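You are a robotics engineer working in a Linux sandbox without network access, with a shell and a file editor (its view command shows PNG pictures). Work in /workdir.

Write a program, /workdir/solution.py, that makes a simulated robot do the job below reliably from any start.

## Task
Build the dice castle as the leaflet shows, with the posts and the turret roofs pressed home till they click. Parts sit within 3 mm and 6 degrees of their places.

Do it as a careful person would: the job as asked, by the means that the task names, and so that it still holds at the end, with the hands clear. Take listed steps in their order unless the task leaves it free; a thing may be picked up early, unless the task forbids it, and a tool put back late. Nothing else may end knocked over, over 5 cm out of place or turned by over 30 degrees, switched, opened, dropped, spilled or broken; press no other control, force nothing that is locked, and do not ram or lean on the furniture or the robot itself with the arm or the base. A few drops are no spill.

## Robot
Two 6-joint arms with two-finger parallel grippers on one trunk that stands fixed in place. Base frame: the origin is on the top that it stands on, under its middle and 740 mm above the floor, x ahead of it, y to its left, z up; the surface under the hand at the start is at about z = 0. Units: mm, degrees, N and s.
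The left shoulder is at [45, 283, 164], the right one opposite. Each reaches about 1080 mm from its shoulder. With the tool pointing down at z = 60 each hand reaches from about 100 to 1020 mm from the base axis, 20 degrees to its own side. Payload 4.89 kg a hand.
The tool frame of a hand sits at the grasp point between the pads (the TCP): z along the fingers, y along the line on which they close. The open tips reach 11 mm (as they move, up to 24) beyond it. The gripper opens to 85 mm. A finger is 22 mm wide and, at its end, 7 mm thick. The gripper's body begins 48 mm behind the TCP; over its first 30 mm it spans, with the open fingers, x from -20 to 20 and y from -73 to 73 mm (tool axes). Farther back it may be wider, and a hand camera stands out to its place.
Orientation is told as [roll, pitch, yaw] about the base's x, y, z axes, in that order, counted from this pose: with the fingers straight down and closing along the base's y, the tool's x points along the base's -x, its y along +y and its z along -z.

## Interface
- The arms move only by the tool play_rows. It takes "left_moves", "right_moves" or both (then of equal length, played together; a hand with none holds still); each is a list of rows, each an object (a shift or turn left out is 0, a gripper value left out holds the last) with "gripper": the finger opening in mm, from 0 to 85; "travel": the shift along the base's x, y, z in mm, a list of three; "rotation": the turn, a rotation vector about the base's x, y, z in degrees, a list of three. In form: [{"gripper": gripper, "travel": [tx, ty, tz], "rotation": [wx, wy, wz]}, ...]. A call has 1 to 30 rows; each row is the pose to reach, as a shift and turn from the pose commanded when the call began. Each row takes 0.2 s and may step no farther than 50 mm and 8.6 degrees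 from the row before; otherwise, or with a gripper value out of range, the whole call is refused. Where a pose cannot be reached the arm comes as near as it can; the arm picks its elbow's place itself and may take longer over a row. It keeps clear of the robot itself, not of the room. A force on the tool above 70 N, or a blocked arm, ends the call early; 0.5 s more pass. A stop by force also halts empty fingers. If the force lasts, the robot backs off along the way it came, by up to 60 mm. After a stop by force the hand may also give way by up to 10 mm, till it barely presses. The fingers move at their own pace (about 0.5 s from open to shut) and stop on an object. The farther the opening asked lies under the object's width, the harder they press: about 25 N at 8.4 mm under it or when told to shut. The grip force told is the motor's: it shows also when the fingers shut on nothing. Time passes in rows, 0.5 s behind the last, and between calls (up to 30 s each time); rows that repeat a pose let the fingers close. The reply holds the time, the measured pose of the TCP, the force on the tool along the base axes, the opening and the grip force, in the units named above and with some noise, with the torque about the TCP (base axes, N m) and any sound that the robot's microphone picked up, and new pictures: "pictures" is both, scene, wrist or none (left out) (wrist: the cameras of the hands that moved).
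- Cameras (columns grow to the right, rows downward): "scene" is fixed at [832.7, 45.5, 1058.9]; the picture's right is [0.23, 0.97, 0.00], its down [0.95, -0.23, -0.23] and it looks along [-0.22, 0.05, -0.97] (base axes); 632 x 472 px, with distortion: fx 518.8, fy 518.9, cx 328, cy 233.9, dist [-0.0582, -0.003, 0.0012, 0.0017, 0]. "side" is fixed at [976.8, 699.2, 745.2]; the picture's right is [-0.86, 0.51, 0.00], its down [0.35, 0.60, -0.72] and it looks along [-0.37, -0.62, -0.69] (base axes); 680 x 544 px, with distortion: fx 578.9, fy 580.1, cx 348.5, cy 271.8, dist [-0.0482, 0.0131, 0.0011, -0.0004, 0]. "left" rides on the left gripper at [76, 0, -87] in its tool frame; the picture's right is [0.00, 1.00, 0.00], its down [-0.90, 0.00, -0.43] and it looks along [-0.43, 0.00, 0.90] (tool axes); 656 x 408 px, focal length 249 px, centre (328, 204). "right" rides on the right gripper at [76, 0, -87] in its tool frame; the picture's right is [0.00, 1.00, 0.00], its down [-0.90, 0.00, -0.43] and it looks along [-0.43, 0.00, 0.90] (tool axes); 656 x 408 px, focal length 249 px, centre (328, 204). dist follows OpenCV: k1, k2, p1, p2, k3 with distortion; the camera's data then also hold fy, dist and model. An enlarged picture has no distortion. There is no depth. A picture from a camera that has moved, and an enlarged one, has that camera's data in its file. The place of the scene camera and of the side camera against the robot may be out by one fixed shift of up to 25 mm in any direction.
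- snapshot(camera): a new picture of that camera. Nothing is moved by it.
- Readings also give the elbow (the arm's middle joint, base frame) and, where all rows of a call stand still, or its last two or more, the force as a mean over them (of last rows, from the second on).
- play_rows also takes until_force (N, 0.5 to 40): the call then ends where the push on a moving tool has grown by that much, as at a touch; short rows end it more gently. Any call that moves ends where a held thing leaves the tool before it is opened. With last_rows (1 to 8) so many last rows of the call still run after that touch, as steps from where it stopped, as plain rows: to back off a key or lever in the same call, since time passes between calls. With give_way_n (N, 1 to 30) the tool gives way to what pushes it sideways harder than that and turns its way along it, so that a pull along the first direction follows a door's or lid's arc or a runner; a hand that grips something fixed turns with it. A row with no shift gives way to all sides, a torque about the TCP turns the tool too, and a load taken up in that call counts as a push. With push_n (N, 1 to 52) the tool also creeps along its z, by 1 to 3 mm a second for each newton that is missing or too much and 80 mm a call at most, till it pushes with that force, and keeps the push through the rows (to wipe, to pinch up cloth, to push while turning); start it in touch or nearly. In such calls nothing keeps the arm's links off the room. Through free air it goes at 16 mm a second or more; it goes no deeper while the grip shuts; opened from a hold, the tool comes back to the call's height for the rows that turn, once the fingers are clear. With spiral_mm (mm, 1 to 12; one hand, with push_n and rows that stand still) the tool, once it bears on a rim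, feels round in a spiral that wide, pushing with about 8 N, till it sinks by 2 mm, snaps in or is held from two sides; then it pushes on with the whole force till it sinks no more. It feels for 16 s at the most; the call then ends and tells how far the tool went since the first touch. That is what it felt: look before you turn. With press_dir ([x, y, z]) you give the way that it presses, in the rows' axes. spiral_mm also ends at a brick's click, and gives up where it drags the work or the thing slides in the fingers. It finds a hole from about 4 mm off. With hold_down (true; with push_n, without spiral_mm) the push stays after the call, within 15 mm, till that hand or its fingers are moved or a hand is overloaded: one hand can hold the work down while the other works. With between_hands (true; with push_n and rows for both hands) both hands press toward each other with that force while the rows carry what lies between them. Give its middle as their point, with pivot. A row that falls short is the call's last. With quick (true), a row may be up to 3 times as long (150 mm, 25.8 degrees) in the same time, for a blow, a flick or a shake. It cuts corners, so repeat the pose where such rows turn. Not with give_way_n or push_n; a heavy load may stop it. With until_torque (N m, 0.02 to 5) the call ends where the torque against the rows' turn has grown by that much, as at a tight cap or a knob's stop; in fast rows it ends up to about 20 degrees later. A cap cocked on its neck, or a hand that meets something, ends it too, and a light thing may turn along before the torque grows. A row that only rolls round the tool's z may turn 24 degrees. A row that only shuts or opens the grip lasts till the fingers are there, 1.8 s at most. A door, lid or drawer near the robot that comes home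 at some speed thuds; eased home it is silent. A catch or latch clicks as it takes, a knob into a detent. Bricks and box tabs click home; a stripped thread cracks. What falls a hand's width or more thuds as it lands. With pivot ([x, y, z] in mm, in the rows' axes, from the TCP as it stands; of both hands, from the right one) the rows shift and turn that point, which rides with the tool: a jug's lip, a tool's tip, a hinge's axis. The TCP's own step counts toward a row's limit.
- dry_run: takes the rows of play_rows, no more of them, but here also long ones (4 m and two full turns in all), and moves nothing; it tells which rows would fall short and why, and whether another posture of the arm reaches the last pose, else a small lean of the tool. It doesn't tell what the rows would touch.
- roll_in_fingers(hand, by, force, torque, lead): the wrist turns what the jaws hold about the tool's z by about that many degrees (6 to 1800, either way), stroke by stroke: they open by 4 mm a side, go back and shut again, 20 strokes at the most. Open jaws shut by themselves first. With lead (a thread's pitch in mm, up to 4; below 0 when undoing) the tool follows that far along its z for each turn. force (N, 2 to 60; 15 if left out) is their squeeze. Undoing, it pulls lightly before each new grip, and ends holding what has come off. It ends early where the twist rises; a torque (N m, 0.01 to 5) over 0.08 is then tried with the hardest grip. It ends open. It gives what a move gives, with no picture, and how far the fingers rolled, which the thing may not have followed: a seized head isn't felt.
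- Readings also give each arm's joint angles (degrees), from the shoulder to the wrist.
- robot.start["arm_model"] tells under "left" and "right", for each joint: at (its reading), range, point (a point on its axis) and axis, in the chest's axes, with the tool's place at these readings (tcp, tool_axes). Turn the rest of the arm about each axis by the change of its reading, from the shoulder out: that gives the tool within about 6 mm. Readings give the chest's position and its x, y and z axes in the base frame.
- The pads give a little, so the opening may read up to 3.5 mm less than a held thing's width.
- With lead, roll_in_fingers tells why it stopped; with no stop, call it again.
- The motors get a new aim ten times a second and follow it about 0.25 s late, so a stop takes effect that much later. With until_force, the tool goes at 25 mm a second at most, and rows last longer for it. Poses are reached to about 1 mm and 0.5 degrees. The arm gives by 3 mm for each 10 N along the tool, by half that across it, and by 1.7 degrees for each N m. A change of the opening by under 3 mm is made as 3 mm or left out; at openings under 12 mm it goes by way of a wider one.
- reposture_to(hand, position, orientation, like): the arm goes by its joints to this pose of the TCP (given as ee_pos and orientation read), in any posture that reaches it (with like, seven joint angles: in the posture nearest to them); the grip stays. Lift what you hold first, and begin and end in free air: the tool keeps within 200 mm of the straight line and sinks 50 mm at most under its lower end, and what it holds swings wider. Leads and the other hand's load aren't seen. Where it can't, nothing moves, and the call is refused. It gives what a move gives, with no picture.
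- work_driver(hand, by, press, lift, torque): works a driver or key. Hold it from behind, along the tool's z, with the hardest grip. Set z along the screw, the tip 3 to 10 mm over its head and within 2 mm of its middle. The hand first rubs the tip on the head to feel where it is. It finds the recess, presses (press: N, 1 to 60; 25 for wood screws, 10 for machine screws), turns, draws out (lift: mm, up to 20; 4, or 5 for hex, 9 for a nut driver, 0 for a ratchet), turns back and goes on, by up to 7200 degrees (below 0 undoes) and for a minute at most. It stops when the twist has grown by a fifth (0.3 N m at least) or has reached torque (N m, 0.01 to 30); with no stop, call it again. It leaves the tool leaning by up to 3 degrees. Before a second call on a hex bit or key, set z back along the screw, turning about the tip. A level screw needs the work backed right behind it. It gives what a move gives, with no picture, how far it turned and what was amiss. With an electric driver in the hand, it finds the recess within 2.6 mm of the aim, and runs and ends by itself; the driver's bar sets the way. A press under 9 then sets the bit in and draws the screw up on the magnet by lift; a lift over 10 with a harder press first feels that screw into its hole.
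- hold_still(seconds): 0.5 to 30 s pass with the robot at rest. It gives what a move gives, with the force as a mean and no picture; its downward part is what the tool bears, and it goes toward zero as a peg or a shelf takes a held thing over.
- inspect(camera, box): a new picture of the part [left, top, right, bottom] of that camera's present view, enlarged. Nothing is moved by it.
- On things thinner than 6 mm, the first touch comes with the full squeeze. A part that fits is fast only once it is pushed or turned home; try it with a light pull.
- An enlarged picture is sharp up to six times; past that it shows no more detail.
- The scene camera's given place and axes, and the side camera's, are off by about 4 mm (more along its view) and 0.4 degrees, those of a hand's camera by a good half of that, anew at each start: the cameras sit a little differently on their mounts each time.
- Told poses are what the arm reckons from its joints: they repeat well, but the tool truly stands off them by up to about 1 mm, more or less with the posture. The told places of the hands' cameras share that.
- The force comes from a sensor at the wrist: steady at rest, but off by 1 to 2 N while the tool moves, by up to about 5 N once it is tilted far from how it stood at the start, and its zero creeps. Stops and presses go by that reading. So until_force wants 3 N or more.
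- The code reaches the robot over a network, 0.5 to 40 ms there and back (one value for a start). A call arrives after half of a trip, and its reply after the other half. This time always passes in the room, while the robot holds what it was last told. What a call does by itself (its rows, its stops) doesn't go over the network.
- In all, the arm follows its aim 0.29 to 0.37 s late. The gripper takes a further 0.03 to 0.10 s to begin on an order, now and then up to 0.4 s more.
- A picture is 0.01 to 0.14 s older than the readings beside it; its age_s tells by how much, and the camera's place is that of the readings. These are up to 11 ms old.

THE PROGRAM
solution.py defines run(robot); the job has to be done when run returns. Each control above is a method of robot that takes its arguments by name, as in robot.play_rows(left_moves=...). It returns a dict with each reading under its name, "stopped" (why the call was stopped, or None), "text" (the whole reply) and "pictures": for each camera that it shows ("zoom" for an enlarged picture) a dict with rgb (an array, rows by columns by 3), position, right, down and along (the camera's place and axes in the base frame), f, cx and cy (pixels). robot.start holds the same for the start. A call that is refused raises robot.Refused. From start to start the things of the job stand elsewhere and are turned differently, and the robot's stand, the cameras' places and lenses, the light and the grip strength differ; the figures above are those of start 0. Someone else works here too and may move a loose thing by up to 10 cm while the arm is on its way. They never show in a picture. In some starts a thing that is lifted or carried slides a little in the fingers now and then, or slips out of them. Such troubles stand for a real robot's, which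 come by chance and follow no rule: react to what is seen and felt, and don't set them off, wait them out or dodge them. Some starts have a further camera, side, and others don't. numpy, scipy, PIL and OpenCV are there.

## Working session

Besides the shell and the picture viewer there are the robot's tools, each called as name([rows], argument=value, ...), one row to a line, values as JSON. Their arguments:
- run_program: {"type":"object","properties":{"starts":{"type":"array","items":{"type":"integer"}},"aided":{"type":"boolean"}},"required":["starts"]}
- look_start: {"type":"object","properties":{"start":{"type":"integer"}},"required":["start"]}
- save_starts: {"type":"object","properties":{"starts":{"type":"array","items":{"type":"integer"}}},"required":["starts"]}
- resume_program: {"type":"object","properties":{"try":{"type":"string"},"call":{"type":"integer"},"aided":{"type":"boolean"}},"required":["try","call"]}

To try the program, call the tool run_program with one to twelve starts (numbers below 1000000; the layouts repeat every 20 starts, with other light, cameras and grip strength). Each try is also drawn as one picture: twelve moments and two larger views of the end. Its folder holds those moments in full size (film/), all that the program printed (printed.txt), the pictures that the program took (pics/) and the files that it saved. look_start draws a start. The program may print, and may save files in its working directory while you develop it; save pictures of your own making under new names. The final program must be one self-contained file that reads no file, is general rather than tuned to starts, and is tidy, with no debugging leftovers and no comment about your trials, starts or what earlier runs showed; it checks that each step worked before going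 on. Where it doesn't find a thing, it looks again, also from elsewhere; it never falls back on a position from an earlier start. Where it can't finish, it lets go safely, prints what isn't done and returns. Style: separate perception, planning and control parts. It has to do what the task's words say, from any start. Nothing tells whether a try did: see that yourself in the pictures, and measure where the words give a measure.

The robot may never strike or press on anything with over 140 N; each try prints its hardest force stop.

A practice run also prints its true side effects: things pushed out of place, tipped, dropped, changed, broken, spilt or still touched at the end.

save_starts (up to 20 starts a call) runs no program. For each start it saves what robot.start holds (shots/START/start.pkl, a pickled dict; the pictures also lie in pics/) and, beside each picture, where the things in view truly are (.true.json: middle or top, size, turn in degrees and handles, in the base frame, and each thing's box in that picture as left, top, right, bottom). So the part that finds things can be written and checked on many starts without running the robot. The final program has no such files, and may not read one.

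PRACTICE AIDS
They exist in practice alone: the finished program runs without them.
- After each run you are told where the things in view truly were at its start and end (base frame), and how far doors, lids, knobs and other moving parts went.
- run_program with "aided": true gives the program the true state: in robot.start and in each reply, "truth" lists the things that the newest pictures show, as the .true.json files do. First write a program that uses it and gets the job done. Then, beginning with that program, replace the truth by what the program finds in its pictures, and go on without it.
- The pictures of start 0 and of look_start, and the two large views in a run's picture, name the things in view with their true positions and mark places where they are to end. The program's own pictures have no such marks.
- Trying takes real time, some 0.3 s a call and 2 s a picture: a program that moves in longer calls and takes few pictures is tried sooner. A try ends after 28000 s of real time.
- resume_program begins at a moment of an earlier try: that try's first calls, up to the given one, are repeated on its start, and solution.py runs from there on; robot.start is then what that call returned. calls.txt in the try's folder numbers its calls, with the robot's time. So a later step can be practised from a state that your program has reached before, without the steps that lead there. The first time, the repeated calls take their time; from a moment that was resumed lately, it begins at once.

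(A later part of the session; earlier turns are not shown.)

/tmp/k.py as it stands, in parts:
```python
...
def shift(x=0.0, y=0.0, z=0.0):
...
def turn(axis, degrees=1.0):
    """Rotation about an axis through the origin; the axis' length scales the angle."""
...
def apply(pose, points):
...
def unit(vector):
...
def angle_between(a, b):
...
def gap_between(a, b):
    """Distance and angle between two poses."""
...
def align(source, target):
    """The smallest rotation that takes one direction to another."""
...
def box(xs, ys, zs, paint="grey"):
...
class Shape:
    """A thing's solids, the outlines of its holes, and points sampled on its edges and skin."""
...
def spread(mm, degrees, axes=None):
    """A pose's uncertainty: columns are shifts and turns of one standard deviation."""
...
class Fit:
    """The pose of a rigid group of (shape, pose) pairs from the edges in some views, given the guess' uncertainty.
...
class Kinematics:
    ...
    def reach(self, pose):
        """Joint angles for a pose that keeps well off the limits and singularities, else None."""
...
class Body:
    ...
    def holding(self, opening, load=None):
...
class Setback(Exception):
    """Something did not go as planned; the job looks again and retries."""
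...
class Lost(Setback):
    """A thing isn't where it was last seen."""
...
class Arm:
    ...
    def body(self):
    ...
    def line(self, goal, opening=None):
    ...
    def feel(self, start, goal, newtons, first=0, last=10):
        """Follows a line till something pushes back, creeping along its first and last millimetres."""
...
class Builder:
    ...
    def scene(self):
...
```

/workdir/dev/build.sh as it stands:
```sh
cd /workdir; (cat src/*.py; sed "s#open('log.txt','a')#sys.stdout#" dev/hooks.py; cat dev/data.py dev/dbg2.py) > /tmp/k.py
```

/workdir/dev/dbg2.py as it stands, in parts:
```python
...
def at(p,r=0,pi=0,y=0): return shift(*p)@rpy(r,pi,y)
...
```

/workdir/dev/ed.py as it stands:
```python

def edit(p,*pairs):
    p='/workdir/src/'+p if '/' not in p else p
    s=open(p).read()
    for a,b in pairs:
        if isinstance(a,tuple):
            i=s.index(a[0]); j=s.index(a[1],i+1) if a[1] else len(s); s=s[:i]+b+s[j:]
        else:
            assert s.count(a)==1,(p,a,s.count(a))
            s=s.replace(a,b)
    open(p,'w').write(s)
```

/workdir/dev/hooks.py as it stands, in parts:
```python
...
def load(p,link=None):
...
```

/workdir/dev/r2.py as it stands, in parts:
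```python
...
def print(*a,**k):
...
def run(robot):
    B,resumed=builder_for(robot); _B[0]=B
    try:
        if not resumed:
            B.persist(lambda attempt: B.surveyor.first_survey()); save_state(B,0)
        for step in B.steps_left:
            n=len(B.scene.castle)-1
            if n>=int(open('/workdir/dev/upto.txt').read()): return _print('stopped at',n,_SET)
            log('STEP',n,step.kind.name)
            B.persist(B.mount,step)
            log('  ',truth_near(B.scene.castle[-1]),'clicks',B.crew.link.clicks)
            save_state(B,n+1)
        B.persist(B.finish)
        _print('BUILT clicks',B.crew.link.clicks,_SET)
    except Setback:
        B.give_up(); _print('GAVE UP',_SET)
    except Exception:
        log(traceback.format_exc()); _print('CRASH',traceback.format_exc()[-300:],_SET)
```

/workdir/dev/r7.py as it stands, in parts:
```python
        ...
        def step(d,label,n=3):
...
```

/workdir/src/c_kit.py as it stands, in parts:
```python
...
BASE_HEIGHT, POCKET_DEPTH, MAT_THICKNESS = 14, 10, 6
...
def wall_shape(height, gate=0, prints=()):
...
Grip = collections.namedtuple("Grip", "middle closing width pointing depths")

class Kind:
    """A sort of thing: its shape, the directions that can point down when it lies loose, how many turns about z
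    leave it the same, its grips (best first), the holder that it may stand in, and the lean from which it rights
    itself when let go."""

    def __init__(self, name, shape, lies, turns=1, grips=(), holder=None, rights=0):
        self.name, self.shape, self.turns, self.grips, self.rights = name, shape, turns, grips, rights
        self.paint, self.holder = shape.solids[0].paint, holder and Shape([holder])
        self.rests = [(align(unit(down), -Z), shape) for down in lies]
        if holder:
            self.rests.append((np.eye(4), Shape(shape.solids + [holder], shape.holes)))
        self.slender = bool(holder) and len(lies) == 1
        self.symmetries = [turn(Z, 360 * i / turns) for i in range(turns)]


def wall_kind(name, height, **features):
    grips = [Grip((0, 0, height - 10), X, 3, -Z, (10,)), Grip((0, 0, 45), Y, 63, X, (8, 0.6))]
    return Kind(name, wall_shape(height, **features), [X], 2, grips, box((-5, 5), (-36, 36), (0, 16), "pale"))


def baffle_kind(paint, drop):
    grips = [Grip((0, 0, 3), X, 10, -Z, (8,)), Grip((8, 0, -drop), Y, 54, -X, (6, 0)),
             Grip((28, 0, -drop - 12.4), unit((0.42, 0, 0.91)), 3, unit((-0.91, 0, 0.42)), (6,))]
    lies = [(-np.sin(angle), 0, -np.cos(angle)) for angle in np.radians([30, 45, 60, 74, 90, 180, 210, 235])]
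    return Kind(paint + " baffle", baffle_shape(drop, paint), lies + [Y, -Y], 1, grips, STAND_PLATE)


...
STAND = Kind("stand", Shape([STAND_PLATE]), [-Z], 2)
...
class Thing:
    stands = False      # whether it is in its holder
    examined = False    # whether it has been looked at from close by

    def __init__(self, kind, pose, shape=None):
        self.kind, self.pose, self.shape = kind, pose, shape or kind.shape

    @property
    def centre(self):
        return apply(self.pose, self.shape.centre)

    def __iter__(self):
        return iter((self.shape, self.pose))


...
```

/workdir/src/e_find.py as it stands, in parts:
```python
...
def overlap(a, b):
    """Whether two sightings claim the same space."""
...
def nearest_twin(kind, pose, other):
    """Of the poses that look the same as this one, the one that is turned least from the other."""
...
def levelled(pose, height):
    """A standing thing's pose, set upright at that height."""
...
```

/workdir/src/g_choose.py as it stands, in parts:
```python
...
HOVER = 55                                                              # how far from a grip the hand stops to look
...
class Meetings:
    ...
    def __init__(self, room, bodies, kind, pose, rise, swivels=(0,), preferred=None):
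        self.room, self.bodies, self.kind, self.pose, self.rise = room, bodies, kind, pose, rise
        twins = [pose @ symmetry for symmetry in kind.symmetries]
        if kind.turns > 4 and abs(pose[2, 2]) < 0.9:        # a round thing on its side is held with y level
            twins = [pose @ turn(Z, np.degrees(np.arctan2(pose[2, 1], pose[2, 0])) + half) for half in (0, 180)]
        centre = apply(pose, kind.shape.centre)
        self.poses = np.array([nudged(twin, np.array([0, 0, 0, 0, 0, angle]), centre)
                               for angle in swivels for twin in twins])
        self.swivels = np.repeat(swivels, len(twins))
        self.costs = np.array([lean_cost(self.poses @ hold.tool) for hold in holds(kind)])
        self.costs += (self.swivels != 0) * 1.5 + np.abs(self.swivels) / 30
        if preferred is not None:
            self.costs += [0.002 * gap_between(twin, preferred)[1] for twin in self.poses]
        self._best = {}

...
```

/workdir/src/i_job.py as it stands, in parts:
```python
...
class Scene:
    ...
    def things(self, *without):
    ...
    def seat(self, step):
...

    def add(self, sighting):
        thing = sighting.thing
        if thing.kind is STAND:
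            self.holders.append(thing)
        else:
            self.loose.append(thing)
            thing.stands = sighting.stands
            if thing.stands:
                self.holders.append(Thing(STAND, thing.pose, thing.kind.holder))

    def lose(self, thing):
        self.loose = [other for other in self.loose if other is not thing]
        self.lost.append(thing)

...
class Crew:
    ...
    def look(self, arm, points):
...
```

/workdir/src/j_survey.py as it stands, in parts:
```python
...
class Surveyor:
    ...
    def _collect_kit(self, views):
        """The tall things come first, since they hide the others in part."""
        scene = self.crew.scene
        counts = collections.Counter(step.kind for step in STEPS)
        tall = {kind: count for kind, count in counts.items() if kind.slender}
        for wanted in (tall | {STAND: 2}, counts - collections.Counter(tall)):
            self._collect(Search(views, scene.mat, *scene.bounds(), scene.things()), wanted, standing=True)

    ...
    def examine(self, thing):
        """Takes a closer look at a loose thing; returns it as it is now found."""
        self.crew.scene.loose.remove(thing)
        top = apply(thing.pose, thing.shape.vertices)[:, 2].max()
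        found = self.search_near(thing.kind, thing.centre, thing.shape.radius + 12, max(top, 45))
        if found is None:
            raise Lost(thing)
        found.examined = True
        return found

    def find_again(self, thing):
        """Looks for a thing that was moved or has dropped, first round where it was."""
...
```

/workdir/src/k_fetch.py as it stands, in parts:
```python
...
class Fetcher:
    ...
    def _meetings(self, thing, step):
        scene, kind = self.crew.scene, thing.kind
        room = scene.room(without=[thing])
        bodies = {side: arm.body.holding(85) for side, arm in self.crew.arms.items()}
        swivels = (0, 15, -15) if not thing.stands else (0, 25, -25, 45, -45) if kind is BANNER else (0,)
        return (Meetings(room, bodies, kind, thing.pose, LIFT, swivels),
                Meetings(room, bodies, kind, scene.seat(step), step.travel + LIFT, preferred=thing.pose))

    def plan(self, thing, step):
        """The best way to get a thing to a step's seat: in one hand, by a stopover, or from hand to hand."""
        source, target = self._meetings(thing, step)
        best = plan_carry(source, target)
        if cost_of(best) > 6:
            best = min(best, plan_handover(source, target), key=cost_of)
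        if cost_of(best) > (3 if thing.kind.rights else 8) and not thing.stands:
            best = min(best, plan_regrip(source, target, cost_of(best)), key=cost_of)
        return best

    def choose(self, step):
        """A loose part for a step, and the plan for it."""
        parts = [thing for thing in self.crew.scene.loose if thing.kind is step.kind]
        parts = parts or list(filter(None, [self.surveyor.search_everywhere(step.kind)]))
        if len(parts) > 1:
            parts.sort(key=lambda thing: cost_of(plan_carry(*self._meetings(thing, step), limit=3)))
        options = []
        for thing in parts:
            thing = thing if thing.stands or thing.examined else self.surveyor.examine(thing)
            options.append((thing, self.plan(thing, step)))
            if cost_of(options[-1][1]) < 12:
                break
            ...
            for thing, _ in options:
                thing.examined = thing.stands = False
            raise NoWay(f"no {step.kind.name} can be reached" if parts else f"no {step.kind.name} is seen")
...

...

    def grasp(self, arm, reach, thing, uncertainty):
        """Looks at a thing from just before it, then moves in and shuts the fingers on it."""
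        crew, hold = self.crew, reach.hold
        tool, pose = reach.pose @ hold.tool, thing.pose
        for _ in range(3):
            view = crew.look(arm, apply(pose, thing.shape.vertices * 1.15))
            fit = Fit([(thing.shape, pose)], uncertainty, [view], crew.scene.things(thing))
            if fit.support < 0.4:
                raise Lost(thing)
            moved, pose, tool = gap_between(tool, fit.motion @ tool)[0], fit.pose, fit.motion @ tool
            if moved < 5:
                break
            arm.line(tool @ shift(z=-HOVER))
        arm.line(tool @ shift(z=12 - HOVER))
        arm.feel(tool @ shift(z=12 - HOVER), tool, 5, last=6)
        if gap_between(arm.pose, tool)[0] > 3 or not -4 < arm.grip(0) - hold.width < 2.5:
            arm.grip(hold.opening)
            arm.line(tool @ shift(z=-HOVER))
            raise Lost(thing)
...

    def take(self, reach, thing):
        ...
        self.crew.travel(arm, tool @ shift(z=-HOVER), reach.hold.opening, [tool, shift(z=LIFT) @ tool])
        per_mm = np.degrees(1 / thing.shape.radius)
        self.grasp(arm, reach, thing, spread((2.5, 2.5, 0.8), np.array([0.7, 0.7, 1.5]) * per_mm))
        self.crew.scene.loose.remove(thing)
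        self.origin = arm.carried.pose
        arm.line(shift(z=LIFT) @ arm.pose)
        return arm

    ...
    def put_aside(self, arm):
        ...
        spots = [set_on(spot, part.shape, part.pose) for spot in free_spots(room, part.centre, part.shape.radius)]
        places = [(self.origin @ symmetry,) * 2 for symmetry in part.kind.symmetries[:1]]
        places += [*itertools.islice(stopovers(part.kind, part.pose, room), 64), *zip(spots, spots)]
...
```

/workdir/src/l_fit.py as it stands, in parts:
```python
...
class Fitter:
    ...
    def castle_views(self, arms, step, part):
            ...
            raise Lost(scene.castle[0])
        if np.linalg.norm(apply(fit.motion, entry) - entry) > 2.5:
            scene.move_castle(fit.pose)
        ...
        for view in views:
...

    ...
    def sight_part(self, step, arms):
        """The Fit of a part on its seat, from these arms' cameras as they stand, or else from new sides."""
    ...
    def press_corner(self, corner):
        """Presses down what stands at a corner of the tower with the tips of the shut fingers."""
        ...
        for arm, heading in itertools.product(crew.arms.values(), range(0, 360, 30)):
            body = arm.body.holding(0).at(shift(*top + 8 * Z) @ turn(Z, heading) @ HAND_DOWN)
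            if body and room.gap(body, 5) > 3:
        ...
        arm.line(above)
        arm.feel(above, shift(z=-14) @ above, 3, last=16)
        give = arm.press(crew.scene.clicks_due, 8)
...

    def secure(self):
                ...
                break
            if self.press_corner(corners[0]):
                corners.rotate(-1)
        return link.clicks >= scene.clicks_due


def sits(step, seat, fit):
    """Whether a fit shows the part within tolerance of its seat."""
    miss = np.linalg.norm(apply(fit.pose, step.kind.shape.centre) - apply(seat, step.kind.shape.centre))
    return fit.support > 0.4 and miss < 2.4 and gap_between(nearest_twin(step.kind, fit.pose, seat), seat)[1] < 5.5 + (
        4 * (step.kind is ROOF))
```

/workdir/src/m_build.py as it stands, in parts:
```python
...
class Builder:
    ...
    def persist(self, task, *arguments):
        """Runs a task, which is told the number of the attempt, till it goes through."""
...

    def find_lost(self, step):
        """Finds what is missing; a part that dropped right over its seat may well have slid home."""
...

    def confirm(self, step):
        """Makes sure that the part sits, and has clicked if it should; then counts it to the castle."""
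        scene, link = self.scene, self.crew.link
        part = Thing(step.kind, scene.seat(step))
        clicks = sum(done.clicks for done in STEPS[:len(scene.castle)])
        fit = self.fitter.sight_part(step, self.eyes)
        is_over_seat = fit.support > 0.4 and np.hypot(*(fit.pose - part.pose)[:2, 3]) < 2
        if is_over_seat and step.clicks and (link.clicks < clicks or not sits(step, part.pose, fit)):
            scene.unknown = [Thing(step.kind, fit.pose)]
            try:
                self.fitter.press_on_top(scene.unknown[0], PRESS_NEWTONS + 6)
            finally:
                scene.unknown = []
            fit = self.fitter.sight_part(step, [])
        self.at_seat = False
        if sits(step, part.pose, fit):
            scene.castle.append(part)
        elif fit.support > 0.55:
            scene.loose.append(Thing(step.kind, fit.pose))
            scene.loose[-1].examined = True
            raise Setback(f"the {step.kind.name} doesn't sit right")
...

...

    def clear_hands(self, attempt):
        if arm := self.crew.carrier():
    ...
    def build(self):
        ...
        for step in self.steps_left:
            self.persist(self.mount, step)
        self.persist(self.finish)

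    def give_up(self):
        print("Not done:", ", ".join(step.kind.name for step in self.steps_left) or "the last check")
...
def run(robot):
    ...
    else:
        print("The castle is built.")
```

```bash
cd /workdir; cat dev/shapefit.py dev/r3.py; cat /tmp/s1.py; tail -n 75 /tmp/k.py
```

```text
def shape_fit(make,P,sets,rounds=4,step=.6):
    """sets: list of (pose, views, others)."""
    P=dict(P)
    def poses(shape):
        out=[]
        for i,(pose,views,others) in enumerate(sets):
            f=Fit([(shape,pose)],spread(1.5,1.5),views,others,(1,.3,0)); sets[i]=(f.pose,views,others)
            for v in views:
                g=Fit([(shape,f.pose)],spread(.4,.25),[v],others,(.6,0)); out.append((g.pose,v,others,g.support))
        return out
    def score(shape,PV,w):
        tot=n=0
        for pose,v,others,_ in PV:
            m=EdgeMatches(shape,pose,v,others,1500)
            if not m.count: continue
            m.search(12); tot+=np.sum(np.max(m.strength/(1+(m.offsets/w)**2),axis=1)); n+=m.count
        return tot/n
    for r in range(rounds):
        PV=poses(make(**P)); w=3 if r<2 else 1.5
        for k in P:
            vals=P[k]+np.array([-2,-1,0,1,2])*step
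            P[k]=round(float(vals[np.argmax([score(make(**{**P,k:v}),PV,w) for v in vals])]),2)
        print(r,'sup %.2f'%np.mean([p[3] for p in PV]),P,flush=True); step*=.6
    return P,poses(make(**P))

def run(robot):
    B,resumed=builder_for(robot); crew=B.crew; sc=B.scene
    ring=sc.castle[-1]; D={}
    D['ring']=crew.look_round(apply(ring.pose,ring.shape.vertices),(0,60,120,240,300),170,45,without=[ring])+crew.look_round(apply(ring.pose,ring.shape.vertices),(0,),170,76,without=[ring])+crew.look_round(apply(ring.pose,ring.shape.vertices),(50,310),190,10,without=[ring])
    pts=apply(ring.pose,patch((36,36),14,22)+(0,0,2))
    D['peg']=crew.look_round(pts,(20,90),130,15,without=[ring])
    for k,t in enumerate([t for t in sc.loose if t.kind is ROOF]):
        if t.centre[0]<600: continue
        pts=apply(t.pose,t.shape.vertices)
        ax=-t.pose[:3,2]; az=np.degrees(np.arctan2(ax[1],ax[0]))
        D[f'roof{k}']=crew.look_round(pts,(az,az+90,az+200),135,38,without=[t])
    dump((sc,D),'close.pkl'); print({k:len(v) for k,v in D.items()})
exec(open('/tmp/k.py').read()); exec(open('/workdir/dev/shapefit.py').read())
sc,D=load('/workdir/runs/011_start5/close.pkl')
if sys.argv[1]=='ring':
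    def make(R,H,pr,ph,tr,th,i,o,bh,mh,mw,mp,mi):
        solids=[]
        for x,y in CORNERS: solids+=[lathe([(R,0),(R,H)],x=x,y=y),lathe([(pr,H),(pr,ph),(tr,th)],x=x,y=y)]
        for s in(-1,1):
            for along,across,h in [((-36,36),(s*i,s*o),(0,bh))]+[((m-mw,m+mw),(s*mi,s*o),(bh,mh)) for m in(-mp,0,mp)]:
                solids+=[box(along,across,h),box(across,along,h)]
        return Shape(solids)
    P,PV=shape_fit(make,dict(i=34,o=43,mi=35.5,bh=10,mh=17,mw=4,mp=16.2,R=11,H=18,pr=3.3,ph=23,tr=2.0,th=25),[(sc.castle[-1].pose,D['ring']+D['peg'],sc.castle[:-1])])
    print(describe(inverse(sc.castle[0].pose)@PV[0][0]))
    montage([overlay(v,[(make(**P),p)],.6) for p,v,o,_ in (PV[5],PV[7],PV[8],PV[9])],'/workdir/m1.png',2,1)
else:
    def make(R,H,E,T,t,h): return Shape([lathe([(R,0),(R,H)],'red'),lathe([(E,H),(t,T)],'red')],[circle(h)])
    roofs=[t for t in sc.loose if t.kind is ROOF]
    P,PV=shape_fit(make,dict(R=11,H=10,E=12.5,T=33,t=1.2,h=3.5),[(roofs[k].pose,D[f'roof{k}'],[]) for k in range(4) if f'roof{k}' in D],step=.3)
    montage([overlay(v,[(make(**P),p)],.6) for p,v,o,_ in (PV[0],PV[4],PV[6],PV[7])],'/workdir/m2.png',2,1)
NAMES={'dice ramp':'ramp','battlement ring':'ring','corner post':'post','turret roof':'roof'}
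def check(things,s):
    """Only what is wrong or missing."""
    T=truth_of(s); out=[]; cnt=collections.Counter(t.kind.name for t in things); errs=[]
    for x in T:
        name=NAMES.get(x['name'],x['name']); c=[t for t in things if t.kind.name==name]
        if not c: out.append('MISSING '+name); continue
        t=min(c,key=lambda t:np.linalg.norm(x['centre']-t.centre)); e=t.centre-x['centre']; tilt=angle_between(t.pose[:3,2],Z)
        errs.append(np.linalg.norm(e))
        if np.linalg.norm(e)>3.5 or abs(tilt-x['tilt'])>6: out.append(f"{name} e{np.round(e).astype(int)} t{tilt:.0f}/{x['tilt']}")
    out+=[f'{k.name} x{cnt[k.name]}' for k,n in collections.Counter(s.kind for s in STEPS).items() if k is not BASE and cnt[k.name]!=n]
    print(s,len(things),'med %.1f'%np.median(errs),' | '.join(out))
class FakeRobot:
    """Kinematic stand-in: rows are reached exactly; pictures are blank."""
    class Refused(Exception): pass
    def __init__(self,s):
        self.start=pickle.load(open(f'/workdir/shots/{s}/start.pkl','rb')); self.st=dict(self.start); self.n=0; self.t=0
    def pose(self,h): return at(self.st[h+'_ee_pos'],*self.st[h+'_orientation'])
    def play_rows(self,left_moves=None,right_moves=None,**o):
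        self.st=dict(self.st); self.n+=1
        for h,rows in(('left',left_moves),('right',right_moves)):
            if not rows: continue
            assert len(rows)<=30
            P0=P=self.pose(h)
            for r in rows:
                Q=turn(r['rotation'])@P0; Q[:3,3]=P0[:3,3]+r['travel']
                mm,dg=gap_between(P,Q); assert mm<=50 and dg<=8.6,(mm,dg); P=Q
                if 'gripper' in r: self.st[h+'_width']=r['gripper']
            self.t+=.5+.2*len(rows)
            self.st[h+'_ee_pos']=P[:3,3]; self.st[h+'_orientation']=Rotation.from_matrix((P@HAND_DOWN)[:3,:3]).as_euler('xyz',degrees=True)
        self.st['t']=self.t; self.st['stopped']=None
        return self.st
    def inspect(self,camera,box): return {'pictures':{'zoom':self.start['pictures'][camera]}}

def why(M,side,hold,pose,sc):
    tool=pose@hold.tool; room=M.room; out=[]
    def culprit(body):
        c={}
        for t in sc.things()+[sc.leaflet]:
            if np.linalg.norm(t.centre-apply(pose,M.kind.shape.centre))<3: continue
            c[t.kind.name]=min(c.get(t.kind.name,9),Room(sc.mat,None,[t]).gap(body,6))
        if Room(sc.mat,None,[]).gap(body,6)<1.4: return 'table/self'
        k=min(c,key=c.get); return k
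    if room.gap_of(hand_shape(hold.width),tool,2)<1.4:
        c=apply(tool,hand_shape(hold.width).vertices)
        if np.min(c[:,2]-sc.mat.height(c))<.7: return 'table'
    for n,(opening,stop) in enumerate(((hold.opening,tool),(hold.opening,tool@shift(z=-HOVER)),(hold.width,shift(z=M.rise)@tool))):
        body=M.bodies[side].holding(opening).at(stop)
        if body is None: return 'reach'
        g=room.gap(body,6)
        if g<1.4: return f'{n}{culprit(body)}{g:.0f}'
        out.append(room.brush(body))
    return f'ok b{max(out):.0f}'
def offline(f):
    s=int(f.split('start')[1]); r=FakeRobot(s%20); B=Builder(r); B.crew.scene=load(f'{f}/survey2.pkl',B.crew.link)[0].scene; return B
def advance(B,n):
    sc=B.scene
    for step in STEPS[:n]:
        c=[t for t in sc.loose if t.kind is step.kind]
        if step.kind is not STEPS[n].kind: sc.loose.remove(c[0])
        sc.castle.append(Thing(step.kind,sc.seat(step)))
def report(B,th,n,maxlean=95):
    step=STEPS[n]; sc=B.scene
    S,T=B.fetcher._meetings(th,step)
    for i,h in enumerate(holds(th.kind)):
        k=np.argmin(S.costs[i]); tool=S.poses[k]@h.tool; l=angle_between(tool[:3,2],-Z)
        if l<maxlean:
            print(f"c{h.cost:.1f} w{h.width} lean{l:.0f} cam{np.round(tool[:2,0],1)}",[why(S,sd,h,S.poses[k],sc) for sd in('left','right')],[(lambda b:b and round(b.cost,1))(T.best(sd,i)) for sd in('left','right')])
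def lean(r): return f"{r.side[0]}{angle_between((r.pose@r.hold.tool)[:3,2],-Z):.0f}"
def tell(p): return f"{p.cost:.1f} {lean(p.take)}w{p.take.hold.width}{'>>' if p.give else '_' if p.stopover is not None else '>'}{lean(p.leave)}" if p else 'NONE'
def state(f,label):
    """A saved state, with the arms as the run's calls left them (needs readings in the state)."""
    s=int(f.split('start')[1]); r=FakeRobot(s%20); link=Link(r); got=load(f'{f}/state_{label}.pkl',link)
    if len(got)>2: link.readings=got[2]; r.st=dict(got[2]); link.clicks=got[3]
    return got[0]
```

```bash
cd /workdir; cat dev/data.py dev/hooks.py | head -80; python3 - <<'E'
import json,glob,collections
c=collections.defaultdict(list)
for f in sorted(glob.glob('/workdir/shots/*/pics/*scene.true.json')):
    T=json.load(open(f))
    T=T if isinstance(T,list) else T.get('things',T)
    for t in T: c[t['name']].append(t.get('tilt'))
for k,v in c.items(): print(k,collections.Counter(v))
print(T[0])
E
```

```text
import pickle,json,glob
def told(c): return frame(c['position'],np.column_stack([c['right'],c['down'],c['along']]))
def truth_of(s):
    T={}
    for f in glob.glob(f'/workdir/shots/{s%20}/pics/*.true.json'):
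        for t in json.load(open(f))['things']: T[(t['name'],tuple(t['centre']))]=t
    return list(T.values())
def offset_of(s):
    g=[t for t in truth_of(s) if t['name']=='plain wall'][0]['centre']; return np.array([round((g[0]-501)/50)*50,round((g[1]-275)/50)*50,0.])
STARTS=[0]+list(range(2,20))

import pickle, time, sys, os, json
sys.path.insert(0,'/workdir')
_T0=time.time()
_LOG=open('log.txt','a')
def log(*a):
    print(f"[{time.time()-_T0:5.0f}]",*a,file=_LOG,flush=True)
_NAMED={}
for _n,_v in list(globals().items()):
    if isinstance(_v,Kind):
        _NAMED[_n]=_v; _NAMED[_n+'.shape']=_v.shape
        if _v.holder: _NAMED[_n+'.holder']=_v.holder; _NAMED[_n+'.standing']=_v.rests[-1][1]
_IDS={id(v):k for k,v in _NAMED.items()}
_CLASSES={n:v for n,v in list(globals().items()) if isinstance(v,type) and v.__module__==Thing.__module__}
class _P(pickle.Pickler):
    def persistent_id(self,o):
        if isinstance(o,type) and _CLASSES.get(o.__name__) is o: return 'class:'+o.__name__
        if type(o).__name__=='Link': return 'link'
        return _IDS.get(id(o))
    def reducer_override(self,o):
        if type(o) is View:
            return object.__new__,(View,),{**{k:v for k,v in o.__dict__.items() if k not in('entries','open_pixels')},'_slopes':{}}
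        if type(o) is Shape:
            return object.__new__,(Shape,),{k:v for k,v in o.__dict__.items() if k not in('edges','skin')}
        return NotImplemented
class _U(pickle.Unpickler):
    link=None
    def persistent_load(self,k):
        if k=='link': return self.link
        return _CLASSES[k[6:]] if k.startswith('class:') else _NAMED[k]
def dump(o,p):
    with open(p,'wb') as f: _P(f).dump(o)
def load(p,link=None):
    u=_U(open(p,'rb')); u.link=link; return u.load()
cv2.setNumThreads(1)
dice ramp Counter({0: 18, 8: 1})
battlement ring Counter({0: 16, 3: 2, 4: 1})
gate wall Counter({2: 19})
plain wall Counter({2: 19})
window wall Counter({1: 36, 4: 1, 0: 1})
orange baffle Counter({1: 8, 73: 7, 59: 2, 47: 1, 46: 1})
yellow baffle Counter({3: 14, 2: 5})
banner Counter({0: 38})
corner post Counter({0: 76})
turret roof Counter({115: 35, 116: 1, 99: 1, 0: 1})
{'name': 'dice ramp', 'centre': [583.0, -174.0, 26.0], 'size': [50.0, 50.0, 40.0], 'yaw': -50.0, 'tilt': 0, 'foot_top_z': [6.0, 46.0], 'box': [153, 279, 187, 312]}
```

```bash
cd /workdir; grep -h "grasp" runs/012_*/log.txt runs/010_*/log.txt | grep -E "wall|post|banner" | sed -E 's/ +/ /g' | cut -c1-120 | head -70
```

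```text
[ 227] fit14 grasp post v1 sup0.86 d[ 0.3 -0.2 -0.1 -0.2 -0.4 0. ] sd[0.3 0.1 0.5 0. 0.3 0.4]
[ 251] fit21 grasp post v1 sup0.86 d[ 0.2 -0.5 -0. -0.2 -0. 0. ] sd[0.2 0.1 0.5 0. 0.1 0.4]
[ 274] fit28 grasp post v1 sup0.86 d[ 0.1 -0.5 0.1 0.3 0.1 -0.6] sd[0.2 0.1 0.5 0. 0.1 0.4]
[ 300] fit35 grasp post v1 sup0.83 d[ 0.3 -0.5 0.4 0.1 -0.1 1.3] sd[0.2 0.1 0.5 0. 0.1 0.4]
[ 324] fit42 grasp plain wall v1 sup0.59 d[-3. -1.7 -0.1 0.1 1. 0.3] sd[0.1 1.6 0.8 0.7 0.2 0.1]
[ 348] fit55 grasp gate wall v1 sup0.36 d[ 2. 0.5 0. -0. -0.7 -1.6] sd[0.2 0.7 0.8 0.7 0.3 0.2]
[ 359] fit57 grasp gate wall v1 sup0.69 d[-0. 0.6 0.3 -0.2 -0.1 0.6] sd[0.2 0.7 0.7 0.5 0.2 0.2]
[ 391] fit70 grasp window wall v1 sup0.71 d[-1. -1.9 0.2 -0.2 -0.2 0.9] sd[0.7 0.1 0.7 0.1 0.5 0.1]
[ 416] fit83 grasp window wall v1 sup0.46 d[-1.5 -0.3 -0. -1. -0. -3.7] sd[0.7 0.1 0.8 0.1 0.6 0.1]
[ 139] fit8 grasp post v1 sup0.84 d[-0.6 -0.5 0.2 0.1 0. 0.7] sd[0.2 0.1 0.5 0. 0.1 0.4]
[ 168] fit15 grasp post v1 sup0.90 d[ 0. 0.1 -0.1 -0.1 -0.2 -0.7] sd[0.3 0.1 0.5 0. 0.3 0.4]
[ 195] fit22 grasp post v1 sup0.84 d[-0.4 -0.8 -0.2 -0.2 -0.4 0.9] sd[0.3 0.1 0.5 0. 0.3 0.4]
[ 217] fit29 grasp post v1 sup0.88 d[-0.2 -0.8 -0.2 0.3 -0.6 1.2] sd[0.3 0.1 0.5 0. 0.3 0.4]
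[ 240] fit36 grasp plain wall v1 sup0.88 d[-3.1 -0.3 -0.3 0.1 0.6 0.1] sd[0.2 1.3 0.8 0.7 0.2 0.1]
[ 265] fit49 grasp gate wall v1 sup0.71 d[ 0.4 -0.1 0.2 -0.1 0.2 -0.1] sd[0.2 0.7 0.7 0.6 0.2 0.1]
[ 291] fit62 grasp window wall v1 sup0.59 d[-0.8 -0.7 0.2 0.2 -0.1 -0.1] sd[0.7 0.2 0.7 0.2 0.5 0.1]
[ 320] fit75 grasp window wall v1 sup0.71 d[-0.7 -0.6 0. 0.2 -0.1 0.2] sd[0.7 0.1 0.7 0.1 0.5 0.1]
[ 733] fit203 grasp banner v1 sup0.92 d[ 0.1 0.7 -1.4 0.6 -0.2 0.4] sd[0. 0.2 0.5 0.2 0. 0.2]
[ 797] fit222 grasp banner v1 sup0.92 d[-0.2 0.3 -1.3 -0.7 0.1 0.1] sd[0. 0.2 0.6 0.1 0. 0.2]
[ 138] fit8 grasp post v1 sup0.88 d[ 0.4 1.1 0.5 -0.2 -0.1 0.1] sd[0.2 0.1 0.5 0. 0.1 0.4]
[ 178] fit21 grasp post v1 sup0.88 d[ 0.6 1.7 0.6 0.3 -0.2 -0.4] sd[0.2 0.1 0.5 0. 0.1 0.4]
[ 203] fit28 grasp post v1 sup0.87 d[ 0.2 1.8 0.6 0.1 0.1 -0.3] sd[0.2 0.1 0.5 0. 0.1 0.4]
[ 237] fit39 grasp post v1 sup0.87 d[ 0.4 0.9 0.6 -0.2 0.1 0.6] sd[0.2 0.1 0.5 0. 0.1 0.4]
[ 262] fit46 grasp plain wall v1 sup0.63 d[-0.1 -0.4 0. 0.1 -0. 3.3] sd[0.1 0.7 0.8 0.7 0.1 0.1]
[ 287] fit59 grasp gate wall v1 sup0.83 d[ 0.8 -0.1 0.1 -0.1 -0.4 -0.4] sd[0.1 0.7 0.7 0.6 0.1 0.1]
[ 314] fit76 grasp window wall v1 sup0.68 d[-0.2 -1.6 0.3 -0.8 -0.2 0.4] sd[0.7 0.1 0.7 0.1 0.6 0.1]
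[ 346] fit89 grasp window wall v1 sup0.43 d[-1.1 3.1 0. -0.9 -0.1 3.8] sd[1.7 0.1 0.8 0.2 0.6 0.3]
[ 136] fit8 grasp post v1 sup0.86 d[-0.3 0.3 0.4 -0.1 -0.4 -0.1] sd[0.2 0.1 0.5 0. 0.1 0.4]
[ 162] fit15 grasp post v1 sup0.83 d[-0.4 0.1 0.5 -0.3 -0.7 -0.3] sd[0.2 0.1 0.5 0. 0.1 0.4]
[ 189] fit24 grasp post v1 sup0.87 d[ 0.1 0.5 0.4 0. -0.3 -0.7] sd[0.2 0. 0.5 0. 0.1 0.4]
[ 214] fit31 grasp post v1 sup0.87 d[-0.3 0.6 0.5 -0.3 -0.3 1.7] sd[0.2 0.1 0.5 0. 0.1 0.4]
[ 236] fit38 grasp plain wall v1 sup0.66 d[ 0. -0.7 0.4 0.3 0.4 0.4] sd[0.1 0.7 0.7 0.5 0.1 0.1]
[ 268] fit51 grasp gate wall v1 sup0.63 d[-0. -0.6 0.1 0. 0.1 -1. ] sd[0.1 0.8 0.8 0.7 0.2 0.1]
[ 298] fit64 grasp window wall v1 sup0.68 d[-0.6 -1.1 0.2 -0.4 -0.1 0.6] sd[0.7 0.1 0.7 0.1 0.5 0.1]
[ 325] fit77 grasp window wall v1 sup0.74 d[-0.5 -1.5 0.3 -0.8 -0.2 0.8] sd[0.7 0.1 0.7 0.1 0.5 0.1]
[ 673] fit190 grasp banner v1 sup0.92 d[ 0.2 0.7 -1. 0.8 -0.1 -0.7] sd[0. 0.2 0.5 0.2 0. 0.2]
[ 696] fit197 grasp banner v1 sup0.96 d[-0.8 -1.1 -1.2 0.5 -0.1 0.3] sd[0. 0.2 0.5 0.1 0. 0.2]
[ 737] fit202 grasp banner v1 sup0.93 d[ 0. 0. -0.4 -0.1 0. 0.7] sd[0. 0.2 0.6 0.1 0.1 0.1]
[ 109] fit8 grasp post v1 sup0.85 d[-0.3 -0.9 0. 0.2 -0.4 -0.2] sd[0.2 0.1 0.5 0. 0.1 0.4]
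[ 137] fit15 grasp post v1 sup0.85 d[-0.5 -1. 0.1 0.2 -0. 0.8] sd[0.2 0.1 0.5 0. 0.1 0.4]
[ 168] fit22 grasp post v1 sup0.91 d[ 0.4 -0. -0.1 -0. -0.4 -1.4] sd[0.3 0.1 0.5 0. 0.3 0.4]
[ 197] fit29 grasp post v1 sup0.86 d[-0.4 -0.8 0.3 0.3 0.3 1.5] sd[0.2 0.1 0.5 0. 0.1 0.4]
[ 223] fit36 grasp plain wall v1 sup0.88 d[-3.9 -2.4 -0.2 0.2 0.9 -0.1] sd[0.1 1.4 0.8 0.7 0.2 0.1]
[ 257] fit43 grasp gate wall v1 sup0.86 d[-0. -0.3 0.3 -0.1 0.3 0.1] sd[0.2 0.7 0.7 0.6 0.2 0.1]
[ 285] fit50 grasp window wall v1 sup0.55 d[-1.1 -0.9 0.2 0.2 -0.2 -0.3] sd[0.7 0.3 0.7 0.3 0.5 0.1]
[ 317] fit57 grasp window wall v1 sup0.58 d[-0.9 -1. 0. 0.1 -0. 0.2] sd[0.7 0.2 0.7 0.2 0.5 0.1]
[ 106] fit8 grasp post v1 sup0.83 d[ 0.6 1.1 0.4 0. -0.1 -0.2] sd[0.2 0.1 0.5 0. 0.1 0.4]
```

```bash
cd /workdir; python3 tools_montage.py m1.png 2 0.9 runs/012_start5/fit008.jpg runs/012_start5/fit203.jpg runs/012_start5/fit036.jpg runs/012_start7/fit089.jpg
```

```text
(no output)
```

View /workdir/m1.png

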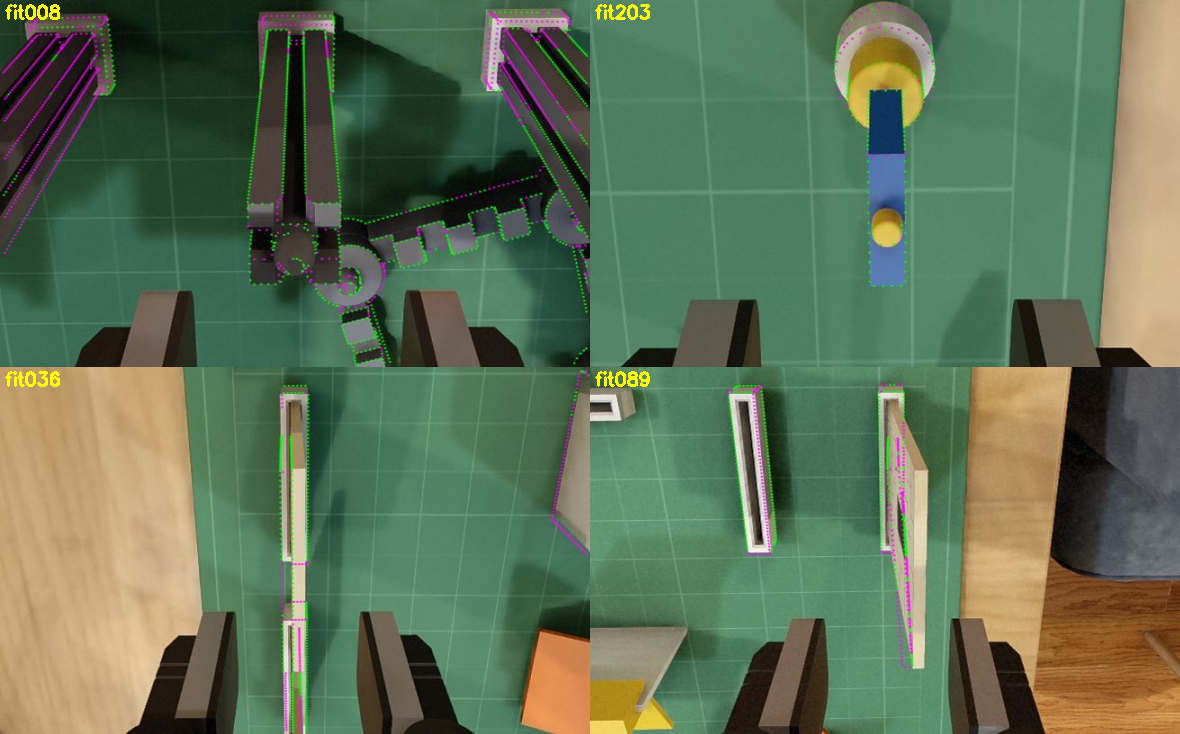

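```bash
cd /workdir; python3 - <<'E'
exec(open('/workdir/dev/ed.py').read())
edit('c_kit.py',
 (('class Kind:','def baffle_kind'),'''class Kind:
    """A sort of thing.

    lies: the directions that can point down when it lies loose; turns: how many turns about z leave it the same;
    grips: best first; holder: what it may stand in; sways: whether it leans in there; rights: the lean from which
    it rights itself when let go.
    """

    def __init__(self, name, shape, lies, turns=1, grips=(), holder=None, sways=False, rights=0):
        self.name, self.shape, self.turns, self.grips = name, shape, turns, grips
        self.paint, self.holder = shape.solids[0].paint, holder and Shape([holder])
        self.rests = [(align(unit(down), -Z), shape) for down in lies]
        if holder:
            self.rests.append((np.eye(4), Shape(shape.solids + [holder], shape.holes)))
        self.sways, self.rights = sways, rights
        self.is_slender, self.is_round = bool(holder) and len(lies) == 1, turns > 4
        self.symmetries = [turn(Z, 360 * i / turns) for i in range(turns)]


def wall_kind(name, height, **features):
    grips = [Grip((0, 0, height - 10), X, 3, -Z, (10,)), Grip((0, 0, 45), Y, 63, X, (8, 0.6))]
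    return Kind(name, wall_shape(height, **features), [X], 2, grips, box((-5, 5), (-36, 36), (0, 16), "pale"), True)


'''),
 ('    stands = False      # whether it is in its holder\n','    holder = None       # the Thing that it stands in\n'))
edit('e_find.py',('kind.slender','kind.is_slender'))
edit('j_survey.py',('kind.slender','kind.is_slender'))
edit('g_choose.py',('if kind.turns > 4 and abs(pose[2, 2]) < 0.9:        #','if kind.is_round and abs(pose[2, 2]) < 0.9:         #'))
edit('i_job.py',(('    def add(self, sighting):','    def lose('),'''    def add(self, sighting):
        thing = sighting.thing
        (self.holders if thing.kind is STAND else self.loose).append(thing)
        if sighting.stands:
            if thing.kind.is_slender:
                thing.pose = levelled(thing.pose, MAT_THICKNESS - thing.kind.holder.low[2])
            thing.holder = Thing(STAND, thing.pose, thing.kind.holder)
            self.holders = [other for other in self.holders if not overlap(other, thing.holder)] + [thing.holder]

'''))
edit('k_fetch.py',
 ('if not thing.stands else (0, 25','if not thing.holder else (0, 25'),
 ('and not thing.stands:','and not thing.holder:'),
 ('thing if thing.stands or thing.examined','thing if thing.holder or thing.examined'),
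 ('thing.examined = thing.stands = False','thing.examined, thing.holder = False, None'),
 (('    def grasp(','        arm.line(tool @ shift(z=12 - HOVER))'),'''    def grasp(self, arm, reach, thing, uncertainty):
        """Looks at a thing from just before it, then moves in and shuts the fingers on it.

        One that sways is gripped right over its holder, since it would else jam in there.
        """
        crew, hold = self.crew, reach.hold
        mark = thing.holder if thing.holder and thing.kind.sways else thing
        tool, pose = reach.pose @ hold.tool, mark.pose
        for _ in range(3):
            view = crew.look(arm, apply(pose, mark.shape.vertices * 1.15))
            fit = Fit([(mark.shape, pose)], uncertainty, [view], crew.scene.things(mark))
            if fit.support < 0.4:
                raise Lost(thing)
            moved, pose, tool = gap_between(tool, fit.motion @ tool)[0], fit.pose, fit.motion @ tool
            if moved < 5:
                break
            arm.line(tool @ shift(z=-HOVER))
'''),
 (('        per_mm = np.degrees(1 / thing.shape.radius)','        self.crew.scene.loose.remove(thing)'),'''        per_mm = np.degrees(1 / thing.shape.radius)
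        upright = thing.holder and thing.kind.is_slender
        degrees = (0.2, 0.2, 1) if upright else np.array([0.7, 0.7, 1.5]) * per_mm
        self.grasp(arm, reach, thing, spread((2, 2, 0.5) if upright else (2.5, 2.5, 0.8), degrees))
'''),
 ('for symmetry in part.kind.symmetries[:1]]','for symmetry in part.kind.symmetries]'))
edit('l_fit.py',
 (('def sits(',None),'''def sits(step, seat, fit):
    """Whether a fit shows the part on its seat; one that clicks home may yet have to be pressed."""
    kind = step.kind
    miss = apply(fit.pose, kind.shape.centre) - apply(seat, kind.shape.centre)
    miss[2] -= np.clip(miss[2], 0, step.clicks * (step.travel - 4))
    turned = gap_between(nearest_twin(kind, fit.pose, seat), seat)[1]
    leans = angle_between(fit.pose[:3, 2], Z)
    return fit.support > 0.4 and np.linalg.norm(miss) < 2.4 and (leans if kind.is_round else turned) < 5.5
'''),
 ('''        above = ''' if False else '''body = arm.body.holding(0).at(shift(*top + 8 * Z) @''','''body = arm.body.holding(0).at(shift(*top + 10 * Z) @'''),
 ('arm.feel(above, shift(z=-14) @ above, 3, last=16)','arm.feel(above, shift(z=-16) @ above, 3, first=8, last=8)'),
 ('''            if self.press_corner(corners[0]):
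                corners.rotate(-1)
        return link.clicks >= scene.clicks_due
''','''            if self.press_corner(corners[0]):
                corners.rotate(-1)
'''),
 ('''        if np.linalg.norm(apply(fit.motion, entry) - entry) > 2.5:''','''        if np.hypot(*(apply(fit.motion, entry) - entry)[:2]) > 2.5:'''))
edit('m_build.py',
 (('    def confirm(','    def clear_hands('),'''    def confirm(self, step):
        """Makes sure that the part sits, and then counts it to the castle."""
        scene = self.scene
        part = Thing(step.kind, scene.seat(step))
        fit = self.fitter.sight_part(step, self.eyes)
        self.at_seat = False
        if sits(step, part.pose, fit):
            scene.castle.append(part)
        elif fit.support > 0.55:
            scene.loose.append(Thing(step.kind, fit.pose))
            scene.loose[-1].examined = True
            raise Setback(f"the {step.kind.name} doesn't sit right")
        else:
            raise Lost(part)

    def secure(self, attempt):
        self.find_lost()
        self.fitter.secure()

'''),
 (('    def find_lost(','    def confirm('),'''    def find_lost(self, step=None):
        """Finds what is missing; a step's part that dropped right over its seat may well have slid home."""
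        while self.scene.lost:
            thing = self.scene.lost.pop()
            over = (thing.pose - self.scene.seat(step))[:3, 3] if step and thing.kind is step.kind else -Z
            if np.hypot(*over[:2]) < 4 and over[2] > 0.01:
                self.at_seat = True
            else:
                self.surveyor.find_again(thing)

'''),
 ('''            self.persist(self.mount, step)
        self.persist(self.finish)
''','''            self.persist(self.mount, step)
            self.persist(self.secure)
        self.persist(self.clear_hands)
'''),
 ('''    else:
        print("The castle is built.")''','''    else:
        missing = builder.scene.clicks_due - builder.crew.link.clicks
        print(f"Not done: {missing} of the posts and roofs did not click." if missing > 0 else "The castle is built.")'''))
edit('/workdir/dev/trace.py',('            B.persist(B.mount,step)\n','            B.persist(B.mount,step); B.persist(B.secure)\n'),('B.persist(B.finish)','B.persist(B.clear_hands)'))
E
grep -n "stands\|slender" src/*.py; cat dev/dbg2.py | head -40
```

```text
src/c_kit.py:103:        self.is_slender, self.is_round = bool(holder) and len(lies) == 1, turns > 4
src/c_kit.py:142:    holder = None       # the Thing that it stands in
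src/e_find.py:88:    """A thing that may be there (with its holder, if it stands in one), and the pixels for and against it."""
src/e_find.py:92:        self.stands = shape is not thing.shape
src/e_find.py:193:    def _climb(self, kind, pose, stands):
src/e_find.py:195:        dice, lean = np.random.default_rng(0), 0.1 if stands else 0.5
src/e_find.py:197:            steps = dice.normal(size=(60, 6)) * size * np.array([1, 1, 0 if stands else 0.5, lean, lean, 1])
src/e_find.py:202:            if not stands:
src/e_find.py:230:                rounds = [((3, 3, 0.6), (1.2, 1.2, 4 * per_mm))] if guess.stands else [
src/e_find.py:246:            rests = kind.rests[-1:] if standing and kind.is_slender else kind.rests
src/h_control.py:29:    """The view of a camera that stands in the room, freed of its distortion."""
src/i_job.py:38:        if sighting.stands:
src/i_job.py:39:            if thing.kind.is_slender:
src/j_survey.py:75:        """The room's camera stands off its told place; the kit tells by how much, and so where the leaflet is."""
src/j_survey.py:88:        tall = {kind: count for kind, count in counts.items() if kind.is_slender}
src/k_fetch.py:95:        upright = thing.holder and thing.kind.is_slender
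src/l_fit.py:64:        """Sees how the part in hand stands to the castle; returns by how much that differs from what was thought."""
src/l_fit.py:129:        """Presses down what stands at a corner of the tower with the tips of the shut fingers."""
import time,sys
sys.path.insert(0,'/workdir')
from tools_montage import montage
def rpy(r,p,y): return frame(axes=Rotation.from_euler('xyz',[r,p,y],degrees=True).as_matrix())@HAND_DOWN
def at(p,r=0,pi=0,y=0): return shift(*p)@rpy(r,pi,y)
def overlay(view,items,gamma=.8,scale=1):
    items=[tuple(i) for i in items]
    im=np.uint8(255*(view.rgb[...,::-1]/255.)**gamma).copy()
    if scale!=1: im=cv2.resize(im,None,fx=scale,fy=scale,interpolation=cv2.INTER_CUBIC)
    for k,(shape,pose) in enumerate(items):
        m=EdgeMatches(shape,pose,view,[i for j,i in enumerate(items) if j!=k],3000)
        if m.count==0: continue
        m.search(5)
        ok=np.any((np.abs(m.offsets)<1.6)&(m.strength>.1),axis=1)
        for p,o in zip(m.pixels,ok): cv2.circle(im,tuple(int(round(((v+.5)*scale-.5)*16)) for v in p),8,(0,255,0) if o else (255,0,255),-1,cv2.LINE_AA,4)
    return im
def describe(P): return f"{np.round(P[:3,3],1)} rpy{np.round(Rotation.from_matrix(P[:3,:3]).as_euler('xyz',degrees=True),1)}"
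COL=dict(brown=(19,69,139),red=(0,0,255),pale=(255,255,255),orange=(0,140,255),yellow=(0,220,220),blue=(255,0,0),grey=(128,128,128),felt=(255,0,255),mat=(0,120,0),wood=(140,140,0))
def classes(v): return np.uint8(np.clip(sum(v.paint(n)[...,None]*np.float32(c) for n,c in COL.items()),0,255)*(.5+.5*v.open_pixels[...,None]))
def survey_views(s):
    L=pickle.load(open(f'/workdir/runs/007_start{s}/log.pkl','rb'))[:-1]
    mats={h:mat_colour([l['pic'] for l in L if l['cam']==h]) for h in('left','right')}
    V=[]
    for l in L:
        h=l['cam']; T=at(l['st'][h+'_ee_pos'],*l['st'][h+'_orientation'])
        v=View(l['pic'],told(l['pic']),mats[h],[(hand_shape(85,False),T)]); v.side=h; v.tool=T; V.append(v)
    return V
NAMES={'dice ramp':'ramp','battlement ring':'ring','corner post':'post','turret roof':'roof'}
def check(things,s):
    """Only what is wrong or missing."""
    T=truth_of(s); out=[]; cnt=collections.Counter(t.kind.name for t in things); errs=[]
    for x in T:
        name=NAMES.get(x['name'],x['name']); c=[t for t in things if t.kind.name==name]
        if not c: out.append('MISSING '+name); continue
        t=min(c,key=lambda t:np.linalg.norm(x['centre']-t.centre)); e=t.centre-x['centre']; tilt=angle_between(t.pose[:3,2],Z)
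        errs.append(np.linalg.norm(e))
        if np.linalg.norm(e)>3.5 or abs(tilt-x['tilt'])>6: out.append(f"{name} e{np.round(e).astype(int)} t{tilt:.0f}/{x['tilt']}")
    out+=[f'{k.name} x{cnt[k.name]}' for k,n in collections.Counter(s.kind for s in STEPS).items() if k is not BASE and cnt[k.name]!=n]
    print(s,len(things),'med %.1f'%np.median(errs),' | '.join(out))
class FakeRobot:Traceback (most recent call last):
  File "<stdin>", line 132, in <module>
  File "<string>", line 9, in edit
AssertionError: ('/workdir/dev/trace.py', '            B.persist(B.mount,step)\n', 0)
```

```bash
cd /workdir; python3 - <<'E'
exec(open('/workdir/dev/ed.py').read())
s=open('dev/r2.py').read(); print(len(s)); print(open('dev/trace.py').read()[-300:])
edit('/workdir/dev/r2.py',('B.persist(B.mount,step)\n','B.persist(B.mount,step); B.persist(B.secure)\n'),('B.persist(B.finish)','B.persist(B.clear_hands)'))
E
sh dev/build.sh; ls runs/012_start8/*.pkl | head -30; grep STATE runs/012_start8/log.txt | tail -4;  python3 tools_montage.py m1.png 1 1.0 $(ls runs/012_start5/fit20[4-9].jpg | head -4)
```

```text
2286
f NAMES.get(t['name'],t['name'])==thing.kind.name]
    if not c: return None
    t=min(c,key=lambda t:np.linalg.norm(t['centre']-thing.centre))
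    return f"truth-model {np.round(t['centre']-thing.centre,1)} tilt {t.get('tilt')} turn {t.get('turn')}"
np.set_printoptions(suppress=True,linewidth=200)

runs/012_start8/search201.pkl
runs/012_start8/state_0.pkl
runs/012_start8/state_1.pkl
runs/012_start8/state_10.pkl
runs/012_start8/state_11.pkl
runs/012_start8/state_12.pkl
runs/012_start8/state_13.pkl
runs/012_start8/state_14.pkl
runs/012_start8/state_15.pkl
runs/012_start8/state_16.pkl
runs/012_start8/state_17.pkl
runs/012_start8/state_17a1.pkl
runs/012_start8/state_17a2.pkl
runs/012_start8/state_17a3.pkl
runs/012_start8/state_17a4.pkl
runs/012_start8/state_18.pkl
runs/012_start8/state_2.pkl
runs/012_start8/state_3.pkl
runs/012_start8/state_4.pkl
runs/012_start8/state_5.pkl
runs/012_start8/state_6.pkl
runs/012_start8/state_7.pkl
runs/012_start8/state_8.pkl
runs/012_start8/state_9.pkl
[  712] STATE 17a2 call 499 t 1098.1
[  715] STATE 17a3 call 503 t 1101.6
[  747] STATE 17a4 call 525 t 1153.5
[  767] STATE 18 call 540 t 1167.9
```

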